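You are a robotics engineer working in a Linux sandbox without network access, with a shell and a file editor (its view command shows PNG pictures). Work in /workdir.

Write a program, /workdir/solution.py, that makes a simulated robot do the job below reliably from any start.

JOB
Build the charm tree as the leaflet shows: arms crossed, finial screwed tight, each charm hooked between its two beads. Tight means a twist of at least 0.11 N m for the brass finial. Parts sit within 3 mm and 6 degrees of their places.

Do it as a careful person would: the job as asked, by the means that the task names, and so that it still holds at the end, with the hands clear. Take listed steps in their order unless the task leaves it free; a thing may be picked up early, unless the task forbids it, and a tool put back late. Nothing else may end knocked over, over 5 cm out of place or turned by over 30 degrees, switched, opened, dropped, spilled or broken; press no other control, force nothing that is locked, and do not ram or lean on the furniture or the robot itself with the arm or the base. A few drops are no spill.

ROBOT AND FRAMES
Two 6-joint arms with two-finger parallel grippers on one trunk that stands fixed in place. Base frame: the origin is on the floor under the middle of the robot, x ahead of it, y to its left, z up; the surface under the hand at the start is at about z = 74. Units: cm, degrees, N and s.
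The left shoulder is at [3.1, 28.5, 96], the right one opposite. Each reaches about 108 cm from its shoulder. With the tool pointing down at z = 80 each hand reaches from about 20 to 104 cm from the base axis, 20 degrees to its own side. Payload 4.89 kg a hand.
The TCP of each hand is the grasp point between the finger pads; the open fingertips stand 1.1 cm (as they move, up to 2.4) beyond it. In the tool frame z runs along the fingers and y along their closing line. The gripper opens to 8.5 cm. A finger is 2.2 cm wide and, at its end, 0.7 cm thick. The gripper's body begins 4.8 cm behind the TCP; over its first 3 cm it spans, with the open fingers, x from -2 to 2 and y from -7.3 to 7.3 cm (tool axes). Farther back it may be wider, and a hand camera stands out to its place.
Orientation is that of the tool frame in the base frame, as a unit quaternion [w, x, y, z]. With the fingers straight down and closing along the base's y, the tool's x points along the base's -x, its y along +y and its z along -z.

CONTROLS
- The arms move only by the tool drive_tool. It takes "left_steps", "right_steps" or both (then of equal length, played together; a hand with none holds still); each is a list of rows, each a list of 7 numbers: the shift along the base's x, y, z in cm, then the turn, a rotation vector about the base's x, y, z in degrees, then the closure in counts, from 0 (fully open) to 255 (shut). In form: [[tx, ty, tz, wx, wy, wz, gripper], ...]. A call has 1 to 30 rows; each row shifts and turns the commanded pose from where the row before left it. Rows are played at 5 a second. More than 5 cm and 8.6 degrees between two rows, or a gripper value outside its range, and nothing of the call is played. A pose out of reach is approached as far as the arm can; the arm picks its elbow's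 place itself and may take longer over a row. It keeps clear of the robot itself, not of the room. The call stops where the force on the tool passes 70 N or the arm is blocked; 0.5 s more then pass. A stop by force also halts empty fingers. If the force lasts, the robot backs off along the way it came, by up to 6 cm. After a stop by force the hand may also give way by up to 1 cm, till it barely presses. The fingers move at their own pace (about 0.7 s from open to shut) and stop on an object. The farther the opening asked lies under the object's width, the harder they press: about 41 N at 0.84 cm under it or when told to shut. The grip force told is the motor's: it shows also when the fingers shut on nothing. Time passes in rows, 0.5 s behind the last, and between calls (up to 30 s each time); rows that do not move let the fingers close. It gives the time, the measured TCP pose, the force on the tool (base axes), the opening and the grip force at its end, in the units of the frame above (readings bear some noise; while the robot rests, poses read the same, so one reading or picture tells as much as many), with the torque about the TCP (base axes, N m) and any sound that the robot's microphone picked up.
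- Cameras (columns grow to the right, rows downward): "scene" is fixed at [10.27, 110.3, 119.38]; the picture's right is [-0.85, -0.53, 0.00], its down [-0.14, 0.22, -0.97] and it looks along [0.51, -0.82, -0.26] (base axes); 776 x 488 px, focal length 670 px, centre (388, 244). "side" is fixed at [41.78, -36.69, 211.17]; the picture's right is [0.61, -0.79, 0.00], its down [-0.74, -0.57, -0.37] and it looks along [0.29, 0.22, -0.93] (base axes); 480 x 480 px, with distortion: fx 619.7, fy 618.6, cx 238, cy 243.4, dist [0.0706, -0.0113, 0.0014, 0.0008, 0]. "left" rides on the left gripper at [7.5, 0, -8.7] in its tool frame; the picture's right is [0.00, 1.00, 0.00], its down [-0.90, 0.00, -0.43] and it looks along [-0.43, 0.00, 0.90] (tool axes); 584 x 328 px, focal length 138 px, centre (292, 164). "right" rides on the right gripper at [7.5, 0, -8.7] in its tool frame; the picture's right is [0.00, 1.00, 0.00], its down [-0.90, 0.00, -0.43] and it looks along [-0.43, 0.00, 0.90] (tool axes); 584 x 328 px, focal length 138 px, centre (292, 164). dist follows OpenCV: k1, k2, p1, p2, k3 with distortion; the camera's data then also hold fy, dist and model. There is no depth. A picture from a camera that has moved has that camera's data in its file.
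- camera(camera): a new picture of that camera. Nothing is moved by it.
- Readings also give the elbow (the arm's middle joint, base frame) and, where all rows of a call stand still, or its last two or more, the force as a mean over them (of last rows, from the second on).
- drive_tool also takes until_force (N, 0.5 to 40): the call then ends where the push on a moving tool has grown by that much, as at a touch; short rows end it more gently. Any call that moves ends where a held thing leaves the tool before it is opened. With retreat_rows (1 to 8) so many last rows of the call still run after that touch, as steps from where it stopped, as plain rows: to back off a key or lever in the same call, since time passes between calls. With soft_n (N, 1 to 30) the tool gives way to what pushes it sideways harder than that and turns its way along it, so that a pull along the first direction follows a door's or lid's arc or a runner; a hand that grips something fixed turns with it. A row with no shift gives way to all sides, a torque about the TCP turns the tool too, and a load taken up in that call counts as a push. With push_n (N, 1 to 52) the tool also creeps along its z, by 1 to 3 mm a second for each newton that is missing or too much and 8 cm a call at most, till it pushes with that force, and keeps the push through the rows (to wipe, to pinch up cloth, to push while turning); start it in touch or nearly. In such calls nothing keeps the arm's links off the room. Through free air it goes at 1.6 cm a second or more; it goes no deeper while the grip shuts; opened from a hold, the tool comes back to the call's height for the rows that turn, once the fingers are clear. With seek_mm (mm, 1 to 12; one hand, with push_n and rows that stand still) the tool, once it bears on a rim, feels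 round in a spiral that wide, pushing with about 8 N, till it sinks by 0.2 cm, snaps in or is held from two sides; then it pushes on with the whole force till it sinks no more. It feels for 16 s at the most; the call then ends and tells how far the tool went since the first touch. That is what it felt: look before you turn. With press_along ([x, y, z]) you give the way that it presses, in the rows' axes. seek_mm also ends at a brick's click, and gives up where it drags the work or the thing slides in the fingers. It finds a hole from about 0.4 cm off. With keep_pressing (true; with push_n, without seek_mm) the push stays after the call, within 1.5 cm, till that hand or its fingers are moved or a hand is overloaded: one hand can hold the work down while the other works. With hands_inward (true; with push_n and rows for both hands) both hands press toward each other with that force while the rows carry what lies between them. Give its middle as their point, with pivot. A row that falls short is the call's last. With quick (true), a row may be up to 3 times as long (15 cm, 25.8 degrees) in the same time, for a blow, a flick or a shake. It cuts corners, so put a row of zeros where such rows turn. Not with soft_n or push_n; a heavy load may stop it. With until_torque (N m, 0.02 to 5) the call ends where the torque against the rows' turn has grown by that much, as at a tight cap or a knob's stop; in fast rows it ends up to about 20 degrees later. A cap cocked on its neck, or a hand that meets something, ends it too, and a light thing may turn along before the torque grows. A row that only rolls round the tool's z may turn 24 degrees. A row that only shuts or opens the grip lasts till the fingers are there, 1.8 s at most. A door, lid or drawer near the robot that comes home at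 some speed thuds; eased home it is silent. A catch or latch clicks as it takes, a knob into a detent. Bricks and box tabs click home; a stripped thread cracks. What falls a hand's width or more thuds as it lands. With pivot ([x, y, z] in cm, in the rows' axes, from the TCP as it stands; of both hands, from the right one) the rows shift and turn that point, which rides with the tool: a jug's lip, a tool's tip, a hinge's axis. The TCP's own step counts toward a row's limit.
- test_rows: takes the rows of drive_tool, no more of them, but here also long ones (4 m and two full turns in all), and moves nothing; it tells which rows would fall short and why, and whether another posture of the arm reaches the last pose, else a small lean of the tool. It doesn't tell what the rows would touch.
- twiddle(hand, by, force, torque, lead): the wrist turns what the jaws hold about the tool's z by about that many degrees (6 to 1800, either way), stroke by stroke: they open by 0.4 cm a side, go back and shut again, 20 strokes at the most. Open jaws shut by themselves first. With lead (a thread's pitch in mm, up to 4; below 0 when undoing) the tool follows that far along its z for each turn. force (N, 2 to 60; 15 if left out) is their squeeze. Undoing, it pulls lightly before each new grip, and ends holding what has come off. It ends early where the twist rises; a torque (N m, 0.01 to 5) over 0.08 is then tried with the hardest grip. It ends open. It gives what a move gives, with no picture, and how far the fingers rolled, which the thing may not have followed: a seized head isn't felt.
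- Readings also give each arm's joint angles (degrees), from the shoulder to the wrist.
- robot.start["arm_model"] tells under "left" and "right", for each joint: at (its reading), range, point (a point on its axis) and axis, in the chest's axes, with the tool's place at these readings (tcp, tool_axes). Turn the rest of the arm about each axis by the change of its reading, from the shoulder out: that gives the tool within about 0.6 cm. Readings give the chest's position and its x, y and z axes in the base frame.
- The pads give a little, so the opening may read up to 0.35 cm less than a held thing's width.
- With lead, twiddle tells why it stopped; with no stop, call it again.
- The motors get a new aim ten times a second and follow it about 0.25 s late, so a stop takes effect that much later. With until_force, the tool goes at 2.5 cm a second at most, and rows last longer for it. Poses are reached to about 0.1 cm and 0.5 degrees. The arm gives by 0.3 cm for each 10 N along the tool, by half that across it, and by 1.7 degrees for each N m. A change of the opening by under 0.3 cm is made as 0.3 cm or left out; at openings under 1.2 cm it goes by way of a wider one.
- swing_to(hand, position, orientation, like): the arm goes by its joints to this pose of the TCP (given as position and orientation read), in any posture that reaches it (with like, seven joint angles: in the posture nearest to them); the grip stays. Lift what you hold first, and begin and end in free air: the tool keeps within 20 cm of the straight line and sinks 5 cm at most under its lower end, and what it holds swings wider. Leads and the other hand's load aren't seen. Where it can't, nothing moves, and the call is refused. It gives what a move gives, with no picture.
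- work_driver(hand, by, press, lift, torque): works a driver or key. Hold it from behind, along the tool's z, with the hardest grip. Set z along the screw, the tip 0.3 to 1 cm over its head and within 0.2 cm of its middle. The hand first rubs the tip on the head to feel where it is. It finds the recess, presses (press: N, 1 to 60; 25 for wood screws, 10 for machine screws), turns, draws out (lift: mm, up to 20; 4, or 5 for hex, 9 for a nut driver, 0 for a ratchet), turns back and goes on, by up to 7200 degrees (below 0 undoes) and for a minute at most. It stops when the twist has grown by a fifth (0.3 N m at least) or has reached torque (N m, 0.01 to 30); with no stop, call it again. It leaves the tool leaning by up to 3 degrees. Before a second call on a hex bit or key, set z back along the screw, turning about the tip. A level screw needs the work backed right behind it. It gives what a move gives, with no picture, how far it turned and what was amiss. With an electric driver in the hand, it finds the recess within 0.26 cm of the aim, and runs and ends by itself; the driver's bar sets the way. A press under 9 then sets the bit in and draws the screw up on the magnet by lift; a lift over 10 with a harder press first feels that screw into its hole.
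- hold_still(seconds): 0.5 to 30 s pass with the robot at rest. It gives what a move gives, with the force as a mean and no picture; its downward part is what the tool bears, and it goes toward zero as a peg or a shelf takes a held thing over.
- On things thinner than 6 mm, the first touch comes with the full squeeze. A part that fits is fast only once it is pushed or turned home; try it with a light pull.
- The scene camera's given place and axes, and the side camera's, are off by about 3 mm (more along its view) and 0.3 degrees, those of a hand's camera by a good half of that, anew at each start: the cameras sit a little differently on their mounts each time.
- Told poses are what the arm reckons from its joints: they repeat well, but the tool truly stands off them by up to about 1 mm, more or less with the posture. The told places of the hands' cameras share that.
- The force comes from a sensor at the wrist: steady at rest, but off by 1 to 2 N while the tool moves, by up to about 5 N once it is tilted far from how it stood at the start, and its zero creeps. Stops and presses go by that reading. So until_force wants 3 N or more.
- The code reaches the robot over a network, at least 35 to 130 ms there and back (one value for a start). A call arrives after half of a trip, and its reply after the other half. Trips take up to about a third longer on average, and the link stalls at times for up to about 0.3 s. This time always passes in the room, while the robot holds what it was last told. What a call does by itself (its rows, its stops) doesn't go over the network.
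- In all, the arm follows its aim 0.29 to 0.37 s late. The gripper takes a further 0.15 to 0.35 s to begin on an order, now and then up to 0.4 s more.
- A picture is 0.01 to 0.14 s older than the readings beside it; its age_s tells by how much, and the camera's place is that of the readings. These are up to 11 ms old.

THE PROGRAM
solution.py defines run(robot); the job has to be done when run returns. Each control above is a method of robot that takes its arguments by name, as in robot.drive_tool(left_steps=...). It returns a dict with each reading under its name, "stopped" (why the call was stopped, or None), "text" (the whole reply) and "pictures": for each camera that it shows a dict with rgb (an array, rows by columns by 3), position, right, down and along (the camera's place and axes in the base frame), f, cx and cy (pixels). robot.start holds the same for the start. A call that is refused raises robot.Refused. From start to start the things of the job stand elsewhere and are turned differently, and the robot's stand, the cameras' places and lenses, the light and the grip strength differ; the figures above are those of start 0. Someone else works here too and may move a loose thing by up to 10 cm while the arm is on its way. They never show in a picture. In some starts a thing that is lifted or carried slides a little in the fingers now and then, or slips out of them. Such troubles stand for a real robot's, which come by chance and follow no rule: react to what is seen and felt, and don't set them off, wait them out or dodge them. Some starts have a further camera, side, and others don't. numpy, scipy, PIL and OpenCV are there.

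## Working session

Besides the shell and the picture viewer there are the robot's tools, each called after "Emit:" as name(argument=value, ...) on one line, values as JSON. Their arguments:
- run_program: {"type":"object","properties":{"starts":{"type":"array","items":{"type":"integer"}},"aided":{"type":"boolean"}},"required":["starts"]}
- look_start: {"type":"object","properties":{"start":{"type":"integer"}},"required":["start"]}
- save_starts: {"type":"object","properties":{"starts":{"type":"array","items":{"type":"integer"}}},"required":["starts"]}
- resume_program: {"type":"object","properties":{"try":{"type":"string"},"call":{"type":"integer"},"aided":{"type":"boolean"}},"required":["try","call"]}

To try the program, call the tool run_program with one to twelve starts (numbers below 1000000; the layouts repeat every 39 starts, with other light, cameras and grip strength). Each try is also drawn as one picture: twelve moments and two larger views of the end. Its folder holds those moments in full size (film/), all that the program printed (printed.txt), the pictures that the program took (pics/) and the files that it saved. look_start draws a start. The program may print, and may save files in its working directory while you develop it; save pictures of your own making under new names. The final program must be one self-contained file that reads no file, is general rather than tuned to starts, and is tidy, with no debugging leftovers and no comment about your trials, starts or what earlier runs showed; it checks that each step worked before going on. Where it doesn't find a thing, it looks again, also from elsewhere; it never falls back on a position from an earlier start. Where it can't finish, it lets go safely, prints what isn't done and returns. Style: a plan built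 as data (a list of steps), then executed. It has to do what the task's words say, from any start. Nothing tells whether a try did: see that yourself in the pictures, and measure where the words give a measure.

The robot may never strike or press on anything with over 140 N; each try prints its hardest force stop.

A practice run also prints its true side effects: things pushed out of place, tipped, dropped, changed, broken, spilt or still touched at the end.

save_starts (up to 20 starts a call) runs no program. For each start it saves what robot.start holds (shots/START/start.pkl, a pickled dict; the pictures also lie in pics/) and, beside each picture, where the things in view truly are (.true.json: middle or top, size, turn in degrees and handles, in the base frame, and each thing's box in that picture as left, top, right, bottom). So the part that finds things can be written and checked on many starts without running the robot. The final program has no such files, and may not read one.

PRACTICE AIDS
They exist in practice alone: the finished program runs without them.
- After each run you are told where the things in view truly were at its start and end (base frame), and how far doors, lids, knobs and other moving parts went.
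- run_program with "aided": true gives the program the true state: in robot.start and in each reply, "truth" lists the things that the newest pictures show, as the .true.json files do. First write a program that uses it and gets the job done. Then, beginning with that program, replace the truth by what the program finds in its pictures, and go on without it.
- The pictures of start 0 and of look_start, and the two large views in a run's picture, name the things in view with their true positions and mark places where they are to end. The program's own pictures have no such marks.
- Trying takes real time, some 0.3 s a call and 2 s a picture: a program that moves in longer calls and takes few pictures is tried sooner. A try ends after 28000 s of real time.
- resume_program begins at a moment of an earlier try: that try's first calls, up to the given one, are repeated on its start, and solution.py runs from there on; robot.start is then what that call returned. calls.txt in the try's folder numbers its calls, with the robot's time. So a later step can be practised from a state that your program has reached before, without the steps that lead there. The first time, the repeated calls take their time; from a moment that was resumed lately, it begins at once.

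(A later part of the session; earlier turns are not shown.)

```bash
cd /workdir && cat src/h_job.py
```

```text
# ---------------------------------------------------------------------------------------------------
# Keeping track of the things on the table
# ---------------------------------------------------------------------------------------------------

class Watch(Hands):
    """The hands as observers. handled is the part last reached for, whose pose a setback puts in doubt."""

    def __init__(self, robot):
        super().__init__(robot)
        self.handled = None

    def survey(self):
        """Look over the whole table, and then from close by at each part that is not plainly where it was."""
        views, former = self.look_around(LOOKOUTS), self.bench.things
        fresh = Bench((), *table_span(views))
        tree = [thing for thing in self.bench.tree() if thing is not self.handled]
        fresh.things = still_built(tree, views, fresh) if tree else []
        take_stock(views, fresh)
        if fresh.missing():
            views += self.look_around(FURTHER_LOOKOUTS)
            take_stock(views, fresh)
        sure, unsure = Bench((), fresh.edge, fresh.ends), []
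        for thing in fresh.things:
            same = [old for old in former if old.kind == thing.kind and norm(old.middle() - thing.middle()) < 0.7
                    and old is not self.handled and old not in sure.things]
            if same or thing.kind in BULKY or not former:
                sure.things.append(same[0] if same else thing)
            else:
                unsure.append(thing)
        unsure = [old for old in former if old not in sure.things and old.kind in sure.missing()] + unsure
        self.bench = Bench(sure.things + unsure, sure.edge, sure.ends)
        for thing in unsure:
            if thing.kind in sure.missing() and (thing.kind.endswith('block') or self.study(thing, sure.things)):
                sure.things.append(thing)
            else:
                self.bench.things.remove(thing)
        for kind in sure.missing():
            self.seek(kind, views)

    def seek(self, kind, views):
        """Look from close by at the few places where a missing part, maybe fallen, seems to show."""
        tried = []
        for _, thing in suspects(kind, MODELS[kind].rests, views, self.bench):
            if len(tried) < 4 and all(norm(thing.middle() - middle) > 2.0 for middle in tried):
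                tried.append(thing.middle())
                if self.study(thing, self.bench.things):
                    self.bench.things.append(thing)
                    return

    def study(self, thing, things):
        """Look at a part from several sides and set its pose right; gives whether it is there at all."""
        views, expected, middle = [], thing.pose, thing.middle()
        for hand, pose in self.bench.close_lookouts(thing):
            with suppress(Setback):
                self.go(hand, pose)
                self.open(hand)
                views.append(self.look(hand))
        if len(views) < 2 or find_any_way_up(thing, views, things) < 0.2 + LEAST_MATCH[thing.kind] / 2:
            return False
        if thing.seat is not None and norm((thing.middle() - middle) / (0.7, 0.7, 1.4)) < 1:
            thing.pose = expected
        else:
            thing.seat = None
            thing.settle(0.35)
        return True

    def locate(self, group, view, spread, **how):
        """Set right, from close by, the poses of things that should be about where they were seen."""
        before = [thing.pose for thing in group]
        fit(group, [view], self.bench.things, spread, **how)
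        if gap(group[0].pose, before[0]) > 1.2 or not agrees(group[0], [view], self.bench.things):
            for thing, pose in zip(group, before):
                thing.pose = pose
            raise Setback(f'the {group[0].kind} is not where it should be')

    def locate_loose(self, thing, view):
        turning = 2 if thing.kind == 'arm' or lean(thing.pose) > 45 else 0
        self.locate([thing], view, (0.4, 0.4, 0, 0, 0, turning), frame=shift(*thing.middle()))

    def locate_tree(self, part, view, focus):
        """See where the tree stands, most exactly one part of it near a point."""
        tree = [part] + [thing for thing in self.bench.tree() if thing is not part]
        self.locate(tree, view, AS_A_TREE, frame=shift(*focus), focus=focus)
        if part.kind == 'arm':
            self.locate([part], view, (0.2, 0.2, 0.05, 0, 0.7, 1.5), frame=part.pose @ shift(z=0.7), focus=focus,
                        reaches=(3, 1.5))

    def seen_in_hand(self, view, guess, slips=(0,)):
        """How well the held part shows, and its pose in the tool's frame, if it slid down by about one of slips.

        It keeps to the guess unless the view speaks clearly against it.
        """
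        thing, things = self.held.thing, self.bench.things
        upright = shift(*place(view.tool, (0, 0, 1.4))) @ turn(z=heading(view.tool @ turn(z=90)) - 90)
        spread = (0.05, 0.03, 0.4, 0.3, 0.3 if thing.kind in ('spacer', 'finial') else 1.5, 0.3)
        known, thing.pose = thing.pose, view.tool @ guess
        tried = [(1.2 * (match([thing], [view], things) or 0), guess)] if self.held.seen is not None else []
        for slip in slips:
            thing.pose = shift(z=-slip) @ view.tool @ guess
            fit([thing], [view], things, spread, upright, thing.pose[:3, 3], (4, 2, 1.5))
            tried.append(((0.9 if slip else 1) * (match([thing], [view], things) or 0), inv(view.tool) @ thing.pose))
        thing.pose = known
        return max(tried, key=lambda option: option[0])

    def has_grip(self):
        return abs(self.width(self.held.hand) - self.held.grip.width) < 0.4

    def feel_grip(self):
        if not self.has_grip():
            raise Setback(f'the {self.held.thing.kind} is not rightly in the fingers')

    def regrip(self, change):
        """Allow for a change, in the tool's frame, of the held part's pose."""
        hand, thing, grip, seen = self.held
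        self.held = Hold(hand, thing, grip._replace(pose=grip.pose @ inv(change)), seen)
        thing.pose = self.tool(hand) @ inv(self.held.grip.pose)

    def gauge_grip(self, view):
        """See whether the held part has slid in the fingers since it was last seen there, and allow for it."""
        self.feel_grip()
        _, thing, _, earlier = self.held
        agreement, seen = self.seen_in_hand(view, earlier, np.arange(0, thing.model.slack, 0.5))
        if agreement < LEAST_MATCH[thing.kind] / 2:
            raise Setback(f'the {thing.kind} has turned in the fingers')
        self.held = self.held._replace(seen=seen)
        self.regrip(seen @ inv(earlier))


# ---------------------------------------------------------------------------------------------------
# The job: taking a part, bringing it to its place, and checking it there
# ---------------------------------------------------------------------------------------------------

NUDGES = sorted(((0.16 * (i + k % 2 / 2), 0.14 * k) for i in range(-4, 4) for k in range(-2, 3)),
                key=lambda nudge: np.hypot(nudge[0], 1.5 * nudge[1]))[:27]
TIGHT, PITCH = 0.2, 1.0
TRIES = 6


class Job(Watch):
    """The actions that a plan's steps can name; each raises Setback where it does not work out.

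    results holds, for each step that is done, the part that it built in.
    """

    def __init__(self, robot, plan):
        super().__init__(robot)
        self.plan, self.site, self.results = plan, None, {}

    def frame(self, name):
        """The tree's frame, as given by the part that the step of this name built in."""
        part = self.results[name]
        return part.pose @ inv(part.seat)

    def tool_for(self, pose):
        """The tool's pose that gives the held part a pose."""
        return pose @ self.held.grip.pose

    def choose(self, things, goals, way, rescue=False):
        """The easiest transfer that also has a clear way through the air, or None."""
        for transfer in islice(self.bench.transfers(things, goals, way, rescue, self.held), 8):
            _, hand, thing, grip, goal = transfer
            start = self.tool(hand) if self.held else shift(z=LIFT) @ gripping(thing, grip)
            arrival = on_way(goal, way[0]) @ grip.pose
            if self.way(hand, start, arrival, PARKED[other(hand)], Hold(hand, thing, grip, None)):
                return transfer
        return None

    def aim(self, goals, way):
        """The one of the goals that the held part is best brought to."""
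        transfer = self.choose([self.held.thing], goals, way)
        if transfer is None:
            raise Setback(f'the {self.held.thing.kind} cannot be brought to its place as it is held')
        return transfer.goal

    def take(self, transfer):
        """Grip a part and lift it clear, farther if it slides on the way up."""
        _, hand, thing, grip, _ = transfer
        self.handled = thing
        self.open(hand, grip.width + OPEN_TO_TAKE)
        self.go(hand, way_in(gripping(thing, grip))[0])
        self.locate_loose(thing, self.look(hand))
        above, _, pose = way_in(gripping(thing, grip))
        self.slide(hand, above @ shift(z=0.5))
        self.guarded(hand, pose)
        before = thing.pose
        self.locate_loose(thing, self.look(hand))
        if gap(thing.pose, before) > 0.5:
            raise Setback(f'the {thing.kind} has moved')
        self.shut(hand)
        x, _, z = place(inv(pose), self.tool(hand)[:3, 3])
        self.held = Hold(hand, thing, Grip(grip.pose @ shift(x, 0, z), grip.width), None)
        self.feel_grip()
        self.held = self.held._replace(seen=self.seen_in_hand(self.look(hand), inv(self.held.grip.pose))[1])
        height = thing.middle()[2] + LIFT
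        for _ in range(3):
            if thing.middle()[2] < height - 0.3:
                self.slide(hand, shift(z=height - thing.middle()[2]) @ self.tool(hand), 0.6)
                self.gauge_grip(self.look(hand))

    def let_go(self, pose):
        """Open a little, which leaves the part in a pose, and draw the hand back."""
        hand, thing, grip, _ = self.held
        self.open(hand, max(self.width(hand), grip.width) + OPEN_TO_LEAVE)
        thing.pose = pose
        self.guarded(hand, way_in(self.tool(hand))[0])

    def set_down(self, goals):
        """Bring the held part to one of some goals on the bare table, and see that it rests there."""
        hand, thing, *_ = self.held
        goal = self.aim(goals, SETTING)
        self.go(hand, self.tool_for(SETTING[0] @ goal))
        self.gauge_grip(self.look(hand))
        self.slide(hand, self.tool_for(SETTING[1] @ goal), 0.4, until_force=BUMP)
        self.slide(hand, self.tool_for(shift(z=-0.25) @ goal), 0.12, until_force=TOUCH)
        self.feel_grip()
        if thing.pose[2, 3] > goal[2, 3] + 0.7:
            self.slide(hand, shift(z=1.5) @ self.tool(hand), 0.5)
            raise Setback(f'there is something under the {thing.kind}')
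        self.let_go(thing.pose)
        thing.settle(np.inf)
        self.locate_loose(thing, self.look(hand))

    def move(self, thing, goals):
        """Move a part to one of some goals on the bare table; gives whether there is a way to."""
        transfer = self.choose([thing], goals, SETTING, rescue=True)
        if transfer:
            self.take(transfer)
            self.set_down(goals)
        return transfer is not None

    def fetch(self, kind, goals, way):
        """Take a part so that it can be brought to one of the goals, by way of open ground if need be.

        One that has fallen over comes first; if it is hemmed in, its neighbours are set aside.
        """
        for _ in range(5):
            things = [thing for thing in self.bench.loose(kind) if lean(thing.pose) > 10] or self.bench.loose(kind)
            transfer = self.choose(things, goals, way)
            if transfer:
                return self.take(transfer)
            if not (any(self.move(thing, self.bench.stopovers(thing, self.site, goals, way)) for thing in things)
                    or any(self.move(each, self.bench.resting_places(each, self.site))
                           for thing in things for each in self.bench.neighbours(thing))):
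                break
        raise Setback(f'no {kind} is seen that can be brought to its place')

    def lower(self, pose, goal, way):
        """Lower the held part from a pose, slowly where it may touch; gives the height reached over a goal."""
        hand, thing, *_ = self.held
        _, mouth, end = (offset[2, 3] for offset in way)
        poses = []
        while (height := pose[2, 3] - goal[2, 3]) > end - 0.35:
            pose = shift(z=-0.35 if end + 0.9 < height < mouth - 0.5 else -0.12) @ pose
            poses.append(self.tool_for(pose))
        self.play(hand, poses, until_force=TOUCH)
        self.feel_grip()
        return thing.pose[2, 3] - goal[2, 3]

    def touch_down(self, goal, way, nudge, height):
        """Bring the held part to a height, a nudge beside a goal, and lower it from there."""
        hand, thing, *_ = self.held
        aside = self.tool_for(goal)[:3, 1]
        x, y, _ = nudge @ np.array([np.cross(aside, (0, 0, 1)), aside])
        self.slide(hand, shift(z=max(goal[2, 3] + height - thing.pose[2, 3], 0)) @ self.tool(hand), 0.3, pause=0)
        self.slide(hand, self.tool_for(shift(x, y, height) @ goal), 0.4)
        return self.lower(shift(x, y, height) @ goal, goal, way)

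    def sink(self, goal, way):
        """Lower the held part along a way of heights; gives whether it got down.

        A first stop may be a mere graze. Stopped again, it stands on the rim, and is lifted and tried a
        little to one side. Where the way down is too short to be judged by eye, the rim's height is felt first.
        """
        hand, thing, *_ = self.held
        clear, mouth, end = (offset[2, 3] for offset in way)
        height, down = clear - 0.5, end + min(0.8, 0.6 * (mouth - end))
        if mouth - end < 1:
            error = self.touch_down(goal, way, (0, 0.55), height) - mouth
            self.regrip(shift(*(-error * self.tool(hand)[2, :3])))
            height = mouth + 0.4
        for nudge in NUDGES:
            reached = self.touch_down(goal, way, nudge, height)
            if reached > down:
                reached = self.lower(thing.pose, goal, way)
            if reached > end + 0.8 and abs(reached - mouth) > 0.35:
                with suppress(Setback):
                    self.gauge_grip(self.look(hand))
                reached = thing.pose[2, 3] - goal[2, 3]
            if reached < down:
                return True
            height = reached + 0.45
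        self.slide(hand, shift(z=clear - reached) @ self.tool(hand), 0.5)
        return False

    def hook(self, goal, way):
        """Lead the held charm's hook over the rod and down onto it; gives whether it got there."""
        hand, thing, *_ = self.held
        corners = [self.tool_for(goal @ offset) for offset in way]
        for stretch, stride in ((corners[1:2], 0.4), (corners[2:], 0.18)):
            poses = [pose for a, b in zip([self.tool(hand)] + stretch, stretch) for pose in line(a, b, stride)]
            if self.play(hand, poses, until_force=TOUCH):
                break
        self.feel_grip()
        if gap(thing.pose, goal) < 0.65:
            return True
        reached = np.argmin([gap(self.tool(hand), corner) for corner in corners[:-1]])
        for corner in corners[reached::-1]:
            self.slide(hand, corner, 0.3)
        return False

    def build_in(self, step, fitting):
        """Take a step's part, see it and the tree from close by, fit it on, and see that it stays."""
        self.fetch(step.kind, goals_for(step, self.frame(step.on)), step.way)
        hand, thing, *_ = self.held
        seat = inv(self.frame(step.on)) @ self.aim(goals_for(step, self.frame(step.on)), step.way)
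        for _ in range(2):
            for up, aside in step.looks:
                goal = self.frame(step.on) @ seat
                self.go(hand, self.tool_for(shift(z=up) @ goal @ step.way[0]) @ shift(y=aside))
                view = self.look(hand)
                self.gauge_grip(view)
                self.locate_tree(self.results[step.on], view, (goal @ step.way[1])[:3, 3])
            goal = self.frame(step.on) @ seat
            self.slide(hand, self.tool_for(goal @ step.way[0]), 0.7)
            self.results[step.name], thing.seat = thing, seat
            if fitting(goal, step.way):
                break
            thing.seat = None
        else:
            raise Setback(f'the {thing.kind} does not go on')
        self.let_go(goal)
        self.locate([thing], self.look(hand), (0.2, 0.2, 0.2, 0, 0, 0), reaches=(3, 1.5))
        thing.pose = goal

    def stand_foot(self, step):
        """Stand the foot, square to the fingers, where the tree can be reached from all sides."""
        if not self.bench.all('foot'):
            raise Setback('the foot is not seen')
        self.site = self.bench.choose_site(self.plan)
        if self.site is None:
            raise Setback('there is no room for the tree')
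        for thing in self.bench.in_the_way(self.site):
            if not self.move(thing, self.bench.resting_places(thing, self.site)):
                raise Setback(f'the {thing.kind} is in the way')
        self.fetch('foot', goals_for(step, self.site), step.way)
        foot = self.held.thing
        self.set_down(goals_for(step, self.site))
        self.results[step.name], foot.seat = foot, turn(z=90 * round(heading(inv(self.site) @ foot.pose) / 90))

    def put_on(self, step):
        self.build_in(step, self.sink)

    def hang(self, step):
        self.build_in(step, self.hook)

    def screw_down(self, step):
        """Take the finial from straight above and turn it until the wrist feels it tight, twice over."""
        finial = self.handled = self.results[step.on]

        def effort(option):
            hand, pose, width = option[0], finial.pose @ option[1].pose, option[1].width + OPEN_TO_TAKE
            cost = strain(hand, way_in(pose), width, self.bench.balls(), self.bench.edge)
            return cost + np.nan_to_num(abs(ARMS[hand].joints(pose)[0, 5])) / 90 + gap(self.tool(hand), pose) / 50

        hand, grip = min(product(HANDS, grips_to(0.35, 2.95, AROUND, [0])), key=effort)
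        self.open(hand, grip.width + OPEN_TO_TAKE)
        self.go(hand, way_in(finial.pose @ grip.pose)[0])
        self.locate_tree(finial, self.look(hand), finial.pose[:3, 3])
        above, _, pose = way_in(shift(*finial.pose[:3, 3]) @ turn(z=heading(finial.pose)) @ grip.pose)
        self.slide(hand, above @ shift(z=0.5))
        self.guarded(hand, pose)
        stops = 0
        for _ in range(7):
            reply = self.robot.twiddle(hand=hand, by=60 if stops else 720, force=15, torque=TIGHT, lead=PITCH)
            stops = stops + 1 if 'torque asked for' in (self.note(reply) or '') else 0
            if stops == 2:
                break
        self.guarded(hand, way_in(self.tool(hand))[0])
        if stops < 2:
            raise Setback('the finial does not come tight')
        finial.pose, finial.seat = self.frame(step.on) @ step.seat, step.seat
        self.locate_tree(finial, self.look(hand), finial.pose[:3, 3])
        self.results[step.name] = finial

    def inspect(self, step):
        """Look over the finished tree."""
        self.review()
        if self.undone() == [step]:
            self.results[step.name] = self.results[step.on]

    def review(self):
        """Survey the table; a step whose part is not seen in its place is no longer done."""
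        self.survey()
        self.results = {name: part for name, part in self.results.items() if part in self.bench.tree()}
        if 'foot' in self.results:
            self.site = self.frame('foot')

    def undone(self):
        return [step for step in self.plan if self.results.get(step.name) not in self.bench.tree()]

    def unload(self):
        """Empty the hands and draw them back. What is held goes onto open ground, or else straight down."""
        if self.held:
            self.play(self.held.hand, [], pause=3)
        if self.held and self.held.thing.seat is None and self.has_grip():
            with suppress(Setback):
                self.set_down(self.bench.resting_places(self.held.thing, self.site))
        if self.held:
            hand, thing, *_ = self.held
            if thing.seat is not None:
                step = next(step for step in self.plan if self.results.get(step.name) is thing)
                self.let_go(self.frame(step.on) @ thing.seat)
            elif self.width(hand) > 0.3:
                height = (thing.balls()[:, 2] - thing.balls()[:, 3]).min() - TABLE
                self.slide(hand, shift(z=-max(height, 0)) @ self.tool(hand), 0.4, until_force=TOUCH)
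                self.let_go(thing.pose)
            else:
                self.bench.things.remove(thing)
                self.let_go(thing.pose)
        for hand in HANDS:
            if gap(self.tool(hand), PARKED[hand]) > 2:
                self.slide(hand, self.tool(hand) @ shift(z=-3), 0.5, until_force=BUMP)

    def carry_out(self):
        """Do the steps in their order, each anew after a setback, and end with both hands empty and clear."""
        mishaps, tries, upset = (Setback, self.robot.Refused), Counter(), True
        while upset or self.undone():
            name = 'looking round' if upset else self.undone()[0].name
            tries[name] += 1
            if tries[name] > TRIES:
                break
            try:
                if upset:
                    self.unload()
                    self.review()
                    tries[name], upset = 0, False
                else:
                    self.handled = None
                    self.undone()[0].action(self, self.undone()[0])
            except mishaps as mishap:
                print(f'{name}: {mishap}')
                upset = True
        with suppress(*mishaps):
            self.unload()
        for hand in HANDS:
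            with suppress(*mishaps):
                self.park(hand)
```

```bash
cd /workdir && cat src/d_bench.py; cat src/y_plan.py
```

```text
# ---------------------------------------------------------------------------------------------------
# The bench: what stands where, and the choice of grips and of the tree's site
# ---------------------------------------------------------------------------------------------------

Transfer = namedtuple('Transfer', 'cost hand thing grip goal')

BULKY = ('foot', 'mast block', 'charm block')
OPEN_TO_TAKE, OPEN_TO_LEAVE = 2.0, 1.2
BACK_OFF, LIFT = 6.0, 3.2


def strain(hand, poses, width, obstacles, edge, load=None):
    """How awkward a short run of tool poses is: 0 when easy, infinite when it cannot be done."""
    angles = ARMS[hand].joints(poses)
    if np.isnan(angles).any() or abs(np.diff(angles, axis=0)).max(initial=0) > 45:
        return np.inf
    spare = ARMS[hand].room(angles, width, obstacles, edge, load).min()
    if spare < 0:
        return np.inf
    margin = np.minimum(angles - JOINT_LOW, JOINT_HIGH - angles).min(0)
    return 1.5 * max(0, 1 - spare) + np.maximum(0, 1 - margin / 18).sum()


def gripping(thing, grip):
    """The tool's pose to take a thing; one taken askew turns square as the fingers shut."""
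    return thing.pose @ turn(z=grip.askew) @ grip.pose


def way_in(pose):
    return [pose @ shift(z=-back) for back in (BACK_OFF, BACK_OFF / 2, 0)]


def sinking(*heights):
    """A way down onto a goal, as shifts in the base frame."""
    return [shift(z=height) for height in heights]


def on_way(goal, offset):
    """A goal shifted by an offset, whose z is upward and whose x and y go with the goal's heading."""
    level = turn(z=heading(goal))
    return shift(*place(level, offset[:3, 3])) @ goal


SETTING = sinking(1.5, 0.6, 0)


class Bench:
    """The things seen on the table, the x of its near edge and the y of its ends."""

    def __init__(self, things=(), edge=50.0, ends=(-90.0, 90.0)):
        self.things, self.edge, self.ends = list(things), edge, ends

    def all(self, kind):
        return [thing for thing in self.things if thing.kind == kind]

    def loose(self, kind):
        return [thing for thing in self.all(kind) if thing.seat is None]

    def tree(self):
        return [thing for thing in self.things if thing.seat is not None]

    def missing(self):
        """The kind of each thing that should be there and is not."""
        return [kind for kind, count in STOCK.items() for _ in range(count - len(self.all(kind)))]

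    def balls(self, without=()):
        return np.vstack([thing.balls() for thing in self.things if thing not in without] + [(0, 0, 0, 0)])

    def taking(self, hand, thing, grip):
        """The strain of reaching for a thing and lifting it."""
        pose = gripping(thing, grip)
        return strain(hand, way_in(pose) + [shift(z=LIFT) @ pose], grip.width + OPEN_TO_TAKE, self.balls(), self.edge)

    def leaving(self, hand, thing, grip, goal, way):
        """The strain of bringing a thing along a way to a goal, letting go and backing off."""
        course = [on_way(goal, offset) for offset in way]
        poses, others = [pose @ grip.pose for pose in course], self.balls([thing])
        cost = strain(hand, poses[:-1], grip.width, others, self.edge)
        if cost < np.inf:
            cost = max(cost, strain(hand, way_in(poses[-1]), grip.width + OPEN_TO_LEAVE,
                                    np.vstack([others, thing.balls(course[-1])]), self.edge))
            loose = self.balls([thing] + self.tree())
            if min(apart(thing.balls(pose), loose) for pose in course) < 0.4:
                return np.inf
        return cost

    def transfers(self, things, goals, way, rescue=False, held=None):
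        """The ways to bring one of the things to one of the goals, given as (pose, cost); the easiest first.

        Each is judged by its joint travel first, and more closely only once it heads the queue.
        """
        queue, taking = [], {}
        for hand, thing in product([held.hand] if held else HANDS, things if goals else []):
            grips = [held.grip] if held else [*thing.model.grips, *(thing.rescues() if rescue else [])]
            arrivals = np.array([on_way(goal, way[0]) for goal, _ in goals])
            for grip in grips:
                start = ARMS[hand].joints(gripping(thing, grip), 12 if held else 0)
                if not np.isnan(start).any():
                    ends = ARMS[hand].joints(arrivals @ grip.pose)
                    costs = (norm((ends - start) * JOINT_TRAVEL, axis=1) + 0.15 * abs(ends[:, 5])) / 100 + grip.cost
                    for k in np.flatnonzero(np.isfinite(costs)):
                        queue.append((costs[k] + goals[k][1], len(queue), bool(held), hand, thing, grip, goals[k][0]))
        heapq.heapify(queue)
        while queue:
            cost, number, stage, *choice = heapq.heappop(queue)
            key = choice[0], choice[1], id(choice[2])
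            if stage == 2:
                yield Transfer(cost, *choice)
                continue
            if stage == 0 and key not in taking:
                taking[key] = self.taking(*choice[:3])
            cost += self.leaving(*choice, way) if stage else taking[key]
            if cost < np.inf:
                heapq.heappush(queue, (cost, number, stage + 1, *choice))

    def free_spots(self, radius, without, liking, count, keep_off=np.zeros((0, 4))):
        """Up to count well-spread (cost, x, y) with room for a disc, the best liked first."""
        others = np.vstack([self.balls(without), keep_off])
        spots, chosen = [], []
        for x, y in product(np.arange(self.edge + radius + 2, self.edge + 33, 1.5), np.arange(-48, 48, 1.5)):
            room = (norm(others[:, :2] - (x, y), axis=1) - others[:, 3]).min() - radius
            if room > 1.0:
                spots.append((liking(x, y) + 2 * max(0, 1 - room / 5), x, y))
        for cost, x, y in sorted(spots):
            if len(chosen) < count and all(np.hypot(x - u, y - v) > 4 for _, u, v in chosen):
                chosen.append((cost, x, y))
        return chosen

    def in_the_way(self, site):
        """The small loose parts that stand on a site for the tree, or too close to it."""
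        return [thing for thing in self.loose('spacer') + self.loose('finial') if gap(thing.pose, site) < 10.5]

    def neighbours(self, thing):
        """The loose parts that may keep the fingers from a thing, the nearest first."""
        gaps = {each: apart(each.balls(), thing.balls()) for each in self.things
                if each is not thing and each.seat is None and each.kind not in BULKY}
        return sorted((each for each in gaps if gaps[each] < 4), key=gaps.get)

    def resting_places(self, thing, site):
        """Goals on the bare table for a part, to either side of the tree's site.

        As a last resort, one that has fallen is only moved to open ground, and stays the way up that it is.
        """
        stands = [(stand, 0.3 * rank) for rank, stand in enumerate(thing.model.stands)]
        if lean(thing.pose) > 30:
            attitude = shift(*-thing.middle()) @ thing.pose
            balls = thing.balls(attitude)
            stands.append((shift(z=(balls[:, 3] - balls[:, 2]).max()) @ attitude, 8))
        keep_off = np.array([(*site[:3, 3], 13.0)])
        others, goals = np.vstack([self.balls([thing]), keep_off]), []
        spots = [spot for side in (-22, 22) for spot in self.free_spots(
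            4, [thing], lambda x, y: np.hypot(max(x - 68, 0), 0.5 * (y - side)) / 10, 4, keep_off)]
        for (cost, x, y), yaw, (stand, penalty) in product(set(spots), range(0, 360, 30), stands):
            goal = shift(x, y, TABLE) @ turn(z=yaw) @ stand
            balls = thing.balls(goal)
            if apart(balls, others) > 1.5 and balls[:, 0].min() > self.edge + 2:
                goals.append((goal, cost + penalty))
        return goals

    def stopovers(self, thing, site, goals, way):
        """The few resting places that a part can be brought to, and taken from again to one of the goals."""
        good, tried = [], []
        for transfer in self.transfers([thing], self.resting_places(thing, site), SETTING, rescue=True):
            if len(good) == 6 or len(tried) == 60:
                break
            if not any(transfer.goal is goal for goal, _ in tried):
                tried.append((transfer.goal, 0))
                rested = Thing(thing.kind, transfer.goal)
                rested.settle(np.inf)
                bench = Bench([rested if each is thing else each for each in self.things], self.edge)
                good += [(transfer.goal, onward.cost) for onward in islice(bench.transfers([rested], goals, way), 1)]
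        return good or tried[:6]

    def rehearse(self, steps, site, limit):
        """What all the steps would cost with the tree at a site; infinite from the limit on."""
        bench = Bench([Thing(thing.kind, thing.pose) for thing in self.things], self.edge, self.ends)
        moves = [([thing], bench.resting_places(thing, site), SETTING, None) for thing in bench.in_the_way(site)]
        total = 2.0 * len(moves)
        moves += [(step.kind, goals_for(step, site), step.way, step.seat) for step in steps if step.kind]
        for things, goals, way, seat in moves:
            best = next(bench.transfers(things if seat is None else bench.loose(things), goals, way), None)
            total += best.cost if best else 30
            if total >= limit:
                return np.inf
            if best:
                best.thing.pose, best.thing.seat = best.goal, seat
        return total

    def choose_site(self, steps):
        """Where, and how turned, the foot should stand so that every step is within easy reach."""
        foot = self.all('foot')[0]

        def liking(x, y):
            here = shift(x, y, TABLE)
            return np.hypot(max(x - 66, 0), 0.7 * y) / 4 + 2 * len(self.in_the_way(here)) + gap(here, foot.pose) / 30

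        best, best_cost = None, 150
        small = self.loose('spacer') + self.loose('finial')
        for rank, (_, x, y) in enumerate(self.free_spots(7.2, [foot] + small, liking, 14)):
            for yaw in (-45, -90, 135, 90, 45, 0) if rank < 4 or best_cost > 45 else ():
                site = shift(x, y, TABLE) @ turn(z=yaw)
                crowding = 3 * max(0, 1 - apart(foot.balls(site), self.balls([foot] + self.in_the_way(site))) / 5)
                cost = crowding + self.rehearse(steps, site, best_cost - crowding)
                if cost < best_cost:
                    best, best_cost = site, cost
        return best

    def close_lookouts(self, thing, count=3):
        """Hands and poses from which to see a thing from close by and from sides well apart."""
        point, others = thing.middle(), self.balls([thing])
        obstacles = np.vstack([others, thing.balls() + (0, 0, 0, 1.5), (*point, 6.5 if 'charm' in thing.kind else 3.5)])
        options, chosen = [], []
        for hand, yaw, tilt, back in product(HANDS, range(0, 360, 24), (-25, 0, 25, 50, 70), (6, 10, 15, 21)):
            pose = shift(*point) @ turn(z=yaw) @ turn(y=-tilt) @ DOWN @ shift(z=-back)
            sight = place(pose, CAMERA) - point
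            sight /= norm(sight)
            cost = strain(hand, [pose], WIDE_OPEN, obstacles, self.edge) + back / 5
            if cost < np.inf:
                hidden = apart(chain(point + 3 * sight, point + 14 * sight, 0.8), others) < 0
                options.append((cost + 4 * hidden + 4 * max(0, 0.55 - sight[2]), hand, pose, sight))
        while options and len(chosen) < count:
            chosen.append(min(options, key=lambda option: option[0] + sum(
                0.5 * (option[1] != hand) + max(0, 55 - angle(option[3], sight)) / 8 for _, hand, _, sight in chosen)))
        return [(hand, pose) for _, hand, pose, _ in chosen]


def goals_for(step, site):
    """The poses, with their costs, in which a step's part may sit on a tree at a site.

    A hook faces as in the leaflet, and the other way only where that is out of reach.
    """
    if step.kind.endswith('charm'):
        return [(site @ step.seat, 0), (site @ step.seat @ turn(z=180), 4.0)]
    return [(site @ step.seat @ turn(z=yaw), 0) for yaw in MODELS[step.kind].turns]


# ---------------------------------------------------------------------------------------------------
# The plan, in the leaflet's order. A step has an action, the kind of part, the step whose part carries
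# it, its seat in the tree's frame, the way to that seat, and the places (up, aside) from the start of
# that way at which the hand stops to look.
# ---------------------------------------------------------------------------------------------------

Step = namedtuple('Step', 'name action kind on seat way looks', defaults=(None,) * 5)

LOWER, UPPER = shift(z=16.1), shift(z=21.5) @ turn(z=90)
HOOKING = [shift(-4, 0, 2.4), shift(-0.7, 0, 2.4), shift(-0.25, 0, 1.95), shift(0, 0, 1.4), shift(0, 0, 0.1)]
BESIDE, ABOVE = [(0, 3.5)], [(3, 0), (0, 0)]


def hanging(name, colour, arm, along):
    """The step that hangs a charm so far along an arm."""
    hub, facing = {'lower arm': (LOWER, 90), 'upper arm': (UPPER, -90)}[arm]
    return Step(name, Job.hang, colour + ' charm', arm, hub @ shift(along, 0, 0.33) @ turn(z=facing), HOOKING, [(0, 0)])


PLAN = [
    Step('foot', Job.stand_foot, 'foot', None, np.eye(4), SETTING),
    Step('mast', Job.put_on, 'mast', 'foot', shift(z=1.7), sinking(3.2, 1.9, 0), ABOVE),
    Step('lower arm', Job.put_on, 'arm', 'mast', LOWER, sinking(9.0, 6.65, 1.0), BESIDE),
    Step('spacer', Job.put_on, 'spacer', 'mast', shift(z=17.5), sinking(7.6, 5.25, 0), BESIDE),
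    Step('upper arm', Job.put_on, 'arm', 'mast', UPPER, sinking(3.6, 1.25, 0), BESIDE),
    Step('finial', Job.put_on, 'finial', 'mast', shift(z=23.5), sinking(1.6, 0.5, 0), BESIDE),
    Step('finial tight', Job.screw_down, on='finial', seat=shift(z=22.9)),
    hanging('first yellow charm', 'yellow', 'lower arm', -GAPS[0]),
    hanging('second yellow charm', 'yellow', 'lower arm', GAPS[0]),
    hanging('first red charm', 'red', 'lower arm', -GAPS[1]),
    hanging('second red charm', 'red', 'lower arm', GAPS[1]),
    hanging('first green charm', 'green', 'upper arm', GAPS[0]),
    hanging('second green charm', 'green', 'upper arm', -GAPS[0]),
    hanging('first blue charm', 'blue', 'upper arm', GAPS[1]),
    hanging('second blue charm', 'blue', 'upper arm', -GAPS[1]),
    Step('inspection', Job.inspect, on='foot'),
]


def run(robot):
    job = Job(robot, PLAN)
    job.carry_out()
    undone = [step.name for step in job.undone()]
    print('Not done: ' + ', '.join(undone) if undone else 'The charm tree is built.')
```

```bash
cd /workdir && cat src/g_robot.py; sed -n 1,400p src/c_arm.py
```

```text
# ---------------------------------------------------------------------------------------------------
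# Moving and looking
# ---------------------------------------------------------------------------------------------------

Hold = namedtuple('Hold', 'hand thing grip seen')

WIDTH_PER_COUNT, SHUT = 0.0335, 255
TOUCH, BUMP = 4.0, 8.0
PARKED = {'left': shift(52, 44, 113) @ DOWN, 'right': shift(52, -44, 113) @ DOWN}
LOOKOUTS = [('right', 71, -24, 110, 0), ('right', 91, -16, 108, 15), ('left', 71, 32, 110, 0),
            ('left', 93, 34, 108, 20), ('left', 91, 12, 108, 20), ('left', 72, 6, 110, 0)]
FURTHER_LOOKOUTS = [('left', 82, 20, 108, 5), ('left', 84, 52, 108, 5), ('left', 63, 18, 108, -10),
                    ('right', 78, -6, 109, 5), ('right', 84, -42, 108, 5), ('right', 63, -12, 108, -10)]


class Hands:
    """The robot's two hands and their cameras, with the bench that they must keep clear of."""

    def __init__(self, robot):
        self.robot, self.readings = robot, dict(robot.start)
        self.closure = dict.fromkeys(HANDS, 0)
        self.bench, self.held, self.lenses = Bench(), None, {}

    def tool(self, hand):
        w, x, y, z = self.readings[hand + '_orientation']
        pose = shift(*self.readings[hand + '_position'])
        pose[:3, :3] = Rotation.from_quat([x, y, z, w]).as_matrix()
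        return pose

    def width(self, hand):
        return self.readings[hand + '_grip_width']

    def holds(self, hand):
        return self.held is not None and self.held.hand == hand

    def note(self, reply):
        """Keep a reply's readings; gives why the call was stopped, if it was."""
        self.readings.update(reply)
        if self.held:
            self.held.thing.pose = self.tool(self.held.hand) @ inv(self.held.grip.pose)
        return reply['stopped']

    def play(self, hand, poses, pause=1, **guard):
        """Drive a hand from where it truly stands through poses; gives why it stopped early, if it did."""
        poses = [self.tool(hand), *poses]
        steps = [step_between(a, b) for a, b in zip(poses, poses[1:])] + [np.zeros(6)] * pause
        rows = [[*map(float, step), self.closure[hand]] for step in steps]
        for first in range(0, len(rows), 30):
            stopped = self.note(self.robot.drive_tool(**{hand + '_steps': rows[first:first + 30]}, **guard))
            if stopped and self.held and 'left the tool' in stopped:
                raise Setback(f'the {self.held.thing.kind} has slipped out')
            if stopped:
                return stopped
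        return None

    def slide(self, hand, pose, stride=1.5, **guard):
        """A short straight move."""
        return self.play(hand, line(self.tool(hand), pose, stride), **guard)

    def open(self, hand, width=WIDE_OPEN):
        if self.holds(hand):
            self.held = None
        closure = int(np.clip((WIDE_OPEN - width) / WIDTH_PER_COUNT, 0, SHUT))
        if closure != self.closure[hand]:
            self.closure[hand] = closure
            self.play(hand, [], pause=4)

    def shut(self, hand):
        self.closure[hand] = SHUT
        self.play(hand, [], pause=5)

    def guarded(self, hand, pose):
        """A short straight move in which nothing should be met."""
        if self.slide(hand, pose, 0.5, until_force=BUMP):
            raise Setback(f'the {hand} hand met something')

    def way(self, hand, start, goal, beside, hold=None):
        """A clear way for a hand, empty or with a hold, while the other hand stands at beside."""
        obstacles = np.vstack([self.bench.balls([hold.thing] if hold else []), ARMS[other(hand)].balls(beside)])
        if hold:
            load = hold.thing.balls(inv(hold.grip.pose))
            return ARMS[hand].route(start, goal, hold.grip.width, obstacles, self.bench.edge, load)
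        return ARMS[hand].route(start, goal, self.width(hand), obstacles, self.bench.edge)

    def travel_to(self, hand, goal):
        """Bring a hand to a pose by a clear way, with a halt at each corner so that none is cut."""
        legs = self.way(hand, self.tool(hand), goal, self.tool(other(hand)), self.held if self.holds(hand) else None)
        if legs is None:
            raise Setback(f'the {hand} hand has no clear way')
        poses = [self.tool(hand)]
        for leg in legs:
            for pose, following in zip(leg, leg[1:]):
                step = step_between(poses[-1], following)
                if norm(step[:3]) > 3.6 or norm(step[3:]) > 8.0:
                    poses += line(poses[-1], pose, 4.5, 8.4)
            if gap(poses[-1], leg[-1]) > 0.01 or leg is legs[-1]:
                poses += line(poses[-1], leg[-1], 4.5, 8.4) + [leg[-1]]
        stopped = self.play(hand, poses[1:], pause=0)
        if stopped or gap(self.tool(hand), goal) > 1.0:
            raise Setback(f'the {hand} hand did not arrive ({stopped or "out of reach"})')

    def park(self, hand):
        if gap(self.tool(hand), PARKED[hand]) > 2:
            self.travel_to(hand, PARKED[hand])

    def go(self, hand, goal):
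        self.park(other(hand))
        self.travel_to(hand, goal)

    def look(self, hand):
        picture = self.robot.camera(camera=hand)['pictures'][hand]
        view = View(picture, self.tool(hand), self.width(hand))
        return view.correct(*self.lenses[hand]) if hand in self.lenses else view

    def look_around(self, lookouts):
        """Views from (hand, x, y, z, tilt) with open fingers; the first ones also calibrate the cameras."""
        views = {hand: [] for hand in HANDS}
        for hand, x, y, z, tilt in lookouts:
            self.go(hand, shift(x, y, z) @ turn(y=-tilt) @ DOWN)
            self.open(hand)
            views[hand].append(self.look(hand))
        for hand in set(HANDS) - set(self.lenses):
            white = table_white(views[hand])
            offset = mount_offset([view.correct(white, np.zeros(3)) for view in views[hand]])
            self.lenses[hand] = white, offset
            for view in views[hand]:
                view.correct(1, offset)
        return views['left'] + views['right']


# ---------------------------------------------------------------------------------------------------
# The robot's arms: joints, room, and paths
# ---------------------------------------------------------------------------------------------------

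SHOULDER = np.array([6.0, 42.0, 96.0])
UPPER_ARM, FOREARM, SIDESTEP, WRIST, TOOL = 42.5, 39.2, 13.4, 10.0, 24.2
JOINT_LOW = np.array([-100, -80, 12, -55, 18, -168])
JOINT_HIGH = np.array([100, 105, 150, 262, 162, 168])
JOINT_TRAVEL = np.array([1.3, 1.2, 0.8, 0.5, 0.45, 0.2])
WIDE_BERTH, NARROW_BERTH = 2.5, 0.8
WIDE_OPEN, CAMERA = 8.52, (7.5, 0, -8.7)


def fingertip(width):
    """How far the fingertips stand beyond the TCP at an opening."""
    return np.sqrt(5.715 ** 2 - (width / 2 - 0.51) ** 2) - 3.26


def gripper_boxes(width):
    """The gripper's half toward the tool's y: rows of x, y and z ranges and the room each box needs."""
    tip, face = fingertip(width), width / 2
    return np.array([(-1.1, 1.1, face, face + 0.75, tip - 2.0, tip, 0.0),
                     (-1.35, 1.35, face, face + 1.3, tip - 3.6, tip - 2.0, 0.0),
                     (-2.0, 2.0, face, face + 3.2, -4.85, tip - 3.6, 0.2),
                     (-2.0, 2.0, -1.0, min(face + 4.3, 7.3), -6.3, -4.85, 0.0),
                     (-2.0, 2.0, -1.0, 7.3, -10.0, -6.3, 0.3),
                     (-5.3, -3.0, -1.0, 2.0, -11.8, -8.0, 0.1),
                     (6.2, 9.9, -1.0, 1.5, -11.8, -8.0, 0.5),
                     (3.0, 7.0, -1.0, 0.7, -14.0, -10.0, 0.5)])


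class Arm:
    """One arm. Its six joints are reckoned as the left arm's; the right arm is its mirror image."""

    def __init__(self, hand):
        self.mirror = np.diag([1.0, 1.0 if hand == 'left' else -1.0, 1.0, 1.0])

    def joints(self, poses, slack=0):
        """The joint angles for each tool pose; a row of NaN where it is out of reach."""
        poses = self.mirror @ np.reshape(poses, (-1, 4, 4)) @ self.mirror
        x, z = poses[:, :3, 0], poses[:, :3, 2]
        centre = poses[:, :3, 3] - TOOL * z - SHOULDER
        with np.errstate(invalid='ignore', divide='ignore'):
            swing = np.arctan2(centre[:, 1], centre[:, 0]) + np.arcsin(SIDESTEP / norm(centre[:, :2], axis=1))
            ahead, aside = self.plane(swing)
            bend = np.arccos(-(z * aside).sum(1))
            link = np.cross(z, aside) / np.sin(bend)[:, None]
            pitch = np.arctan2((link * ahead).sum(1), link[:, 2])
            out, up = (centre * ahead).sum(1) - WRIST * np.sin(pitch), centre[:, 2] - WRIST * np.cos(pitch)
            elbow = np.arccos((out ** 2 + up ** 2 - UPPER_ARM ** 2 - FOREARM ** 2) / (2 * UPPER_ARM * FOREARM))
            lift = np.arctan2(out, up) - np.arctan2(FOREARM * np.sin(elbow), UPPER_ARM + FOREARM * np.cos(elbow))
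            roll = np.arctan2((x * np.cross(z, link)).sum(1), -(x * link).sum(1))
            angles = np.degrees(np.c_[-swing, lift, elbow, lift + elbow - pitch + np.pi / 2, bend, roll])
            angles[:, 3] = (angles[:, 3] + 80) % 360 - 80
            angles[~((angles >= JOINT_LOW - slack) & (angles <= JOINT_HIGH + slack)).all(1)] = np.nan
        return angles

    @staticmethod
    def plane(swing):
        zero = np.zeros_like(swing)
        return np.c_[np.cos(swing), np.sin(swing), zero], np.c_[-np.sin(swing), np.cos(swing), zero]

    def shape(self, angles):
        """For each row of joint angles, the tool pose and balls that cover the links, shoulder first."""
        swing, lift, elbow, wrist, bend, roll = np.radians(np.reshape(angles, (-1, 6))).T
        ahead, aside = self.plane(-swing)

        def way(pitch):
            return ahead * np.sin(pitch)[:, None] + np.outer(np.cos(pitch), (0, 0, 1))

        pitch = lift + elbow - wrist + np.pi / 2
        link = way(pitch)
        z = way(pitch + np.pi / 2) * np.sin(bend)[:, None] - aside * np.cos(bend)[:, None]
        x = np.cross(z, link) * np.sin(roll)[:, None] - link * np.cos(roll)[:, None]
        knee = SHOULDER + UPPER_ARM * way(lift)
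        first = knee + FOREARM * way(lift + elbow)
        second = first - SIDESTEP * aside
        centre = second + WRIST * link
        poses = np.tile(np.eye(4), (len(z), 1, 1))
        poses[:, :3] = np.stack([x, np.cross(z, x), z, centre + TOOL * z], axis=2)
        links = [(SHOULDER - SIDESTEP * aside, knee - SIDESTEP * aside, 6.5, 6), (knee, first, 5.5, 8),
                 (first + 2 * aside, second, 5.0, 4), (second - 2 * link, centre + 2 * link, 5.0, 4),
                 (centre - 2 * z, centre + (TOOL - 12.5) * z, 4.2, 5)]
        balls = np.stack([np.c_[a + (b - a) * share, np.full(len(z), radius)]
                          for a, b, radius, count in links for share in np.linspace(0, 1, count)], axis=1)
        return self.mirror @ poses @ self.mirror, balls @ self.mirror

    def balls(self, pose):
        """The whole arm with its gripper, as something for the other arm to keep clear of."""
        tool = np.array([(0, 0, -2, 7.0), (0, 0, -8, 8.5), (8, 0, -10, 4.5)])
        links = np.nan_to_num(self.shape(self.joints(pose, 12))[1][0])
        return np.vstack([links + (0, 0, 0, 2.0), np.c_[place(pose, tool[:, :3]), tool[:, 3]]])

    def room(self, angles, width, obstacles, edge, load=None):
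        """The spare room at each row of joint angles; under 0, something would be touched.

        The table begins at x = edge. A load is given as balls in the tool's frame.
        """
        poses, links = self.shape(angles)
        boxes = gripper_boxes(width)
        low, high, need = boxes[:, 0:6:2], boxes[:, 1:6:2], boxes[:, 6]
        corners = np.array([list(product(b[0:2], (-b[3], b[3]), b[4:6])) for b in boxes])
        heights = np.einsum('nk,bck->nbc', poses[:, 2, :3], corners).min(2) + poses[:, 2, 3:] - TABLE
        spare = np.minimum((heights[:, 2:] - 1.0).min(1), 12 * heights[:, :2].min(1))
        beside = np.maximum(edge - links[..., 0], 0)
        spare = np.minimum(spare, (np.hypot(beside, np.maximum(links[..., 2] - TABLE, 0)) - links[..., 3]).min(1) - 1.5)
        for k, (pose, link) in enumerate(zip(poses, links)):
            local = (np.vstack([obstacles, link[:14]])[:, :3] - pose[:3, 3]) @ pose[:3, :3]
            radii = np.r_[obstacles[:, 3], link[:14, 3] + 1.5]
            near = norm(local - (0, 0, -6), axis=1) < radii + 15
            if near.any():
                points = local[near, None]
                points[..., 1] = abs(points[..., 1])
                outside = norm(np.maximum(np.maximum(low - points, points - high), 0), axis=2)
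                spare[k] = min(spare[k], (outside - radii[near, None] - need).min())
            spare[k] = min(spare[k], apart(link[6:], obstacles) - 1.0)
            if load is not None:
                carried = np.c_[place(pose, load[:, :3]), load[:, 3]]
                spare[k] = min(spare[k], apart(carried, obstacles), 1.0 + (carried[:, 2] - carried[:, 3]).min() - TABLE)
        return spare

    def waypoints(self, start, goal, ends, scattered):
        """Postures to go by: over and behind both ends, on a grid between them, and some scattered near them."""
        poses = [shift(z=up) @ pose @ shift(z=-back) for pose in (start, goal)
                 for up, back in product((0, 3, 6, 10, 14, 19, 25), (0, 5)) if up or back]
        way = goal[:2, 3] - start[:2, 3]
        low, high = sorted((start[1, 3], goal[1, 3]))
        for x, y, z in product(range(50, 100, 8), np.arange(low - 16, high + 17, 8), range(90, 120, 8)):
            share = np.clip(((x, y) - start[:2, 3]) @ way / (way @ way + 1), 0, 1)
            poses.append(self.shape(ends[0] + share * (ends[1] - ends[0]))[0][0])
            poses[-1][:3, 3] = x, y, z
        steps = np.random.default_rng(0).normal(0, 1, (scattered, 6)) * (7, 7, 6, 10, 10, 15) + (0, 0, 2, 0, 0, 0)
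        poses += [stepped(pose, step) for pose in (start, goal) for step in steps]
        angles = self.joints(poses)
        return angles[~np.isnan(angles[:, 0])]

    def route(self, start, goal, width, obstacles, edge, load=None, scattered=0):
        """A short, clear way from start to goal, as legs of tool poses; None if there is none.

        It keeps a wide berth where it can, and a load over the table. Legs are checked only once
        the shortest way leads through them.
        """
        ends = self.joints([start, goal], 12)
        if np.isnan(ends).any():
            return None
        at_ends = self.room(ends, width, obstacles, edge, load)

        def penalties(angles):
            places = self.shape(angles)[0][:, :3, 3]
            far = cdist(places, [start[:3, 3], goal[:3, 3]])
            wanted = np.minimum((at_ends - 0.25 + 0.15 * far).min(1), WIDE_BERTH)
            needed = np.minimum((at_ends - 0.25 + 0.03 * far).min(1), NARROW_BERTH)
            spare = self.room(angles, width, obstacles, edge, load)
            overhang = np.maximum(edge + 6 - places[:, 0], 0) * (load is not None)
            return np.where(spare < needed, np.inf, 4 * np.maximum(wanted - spare, 0) + overhang)

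        def leg(a, b):
            return np.linspace(stops[a], stops[b], int(lengths[a, b] / 1.2) + 2)

        stops = self.waypoints(start, goal, ends, scattered)
        stops = np.vstack([ends, stops[np.isfinite(penalties(stops))]])
        lengths = cdist(stops * JOINT_TRAVEL, stops * JOINT_TRAVEL)
        costs, checked, best, best_cost = lengths + 5, set(), None, np.inf
        for effort in range(1500):
            (_, least, *_), before = dijkstra(costs, indices=0, return_predecessors=True)
            if least + effort / 8 >= best_cost:
                break
            path = [1]
            while path[0]:
                path.insert(0, before[path[0]])
            pairs = list(zip(path, path[1:]))
            for pair in set(pairs) - checked:
                costs[pair] += penalties(leg(*pair)).sum()
            checked.update(pairs)
            if sum(costs[pair] for pair in pairs) < best_cost:
                best, best_cost = pairs, sum(costs[pair] for pair in pairs)
        if best:
            return [self.shape(leg(*pair))[0] for pair in best]
        return None if scattered else self.route(start, goal, width, obstacles, edge, load, 200)


def apart(a, b):
    """The least distance between two sets of balls."""
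    return (cdist(a[:, :3], b[:, :3]) - a[:, 3:] - b[:, 3]).min()


ARMS = {hand: Arm(hand) for hand in HANDS}
```

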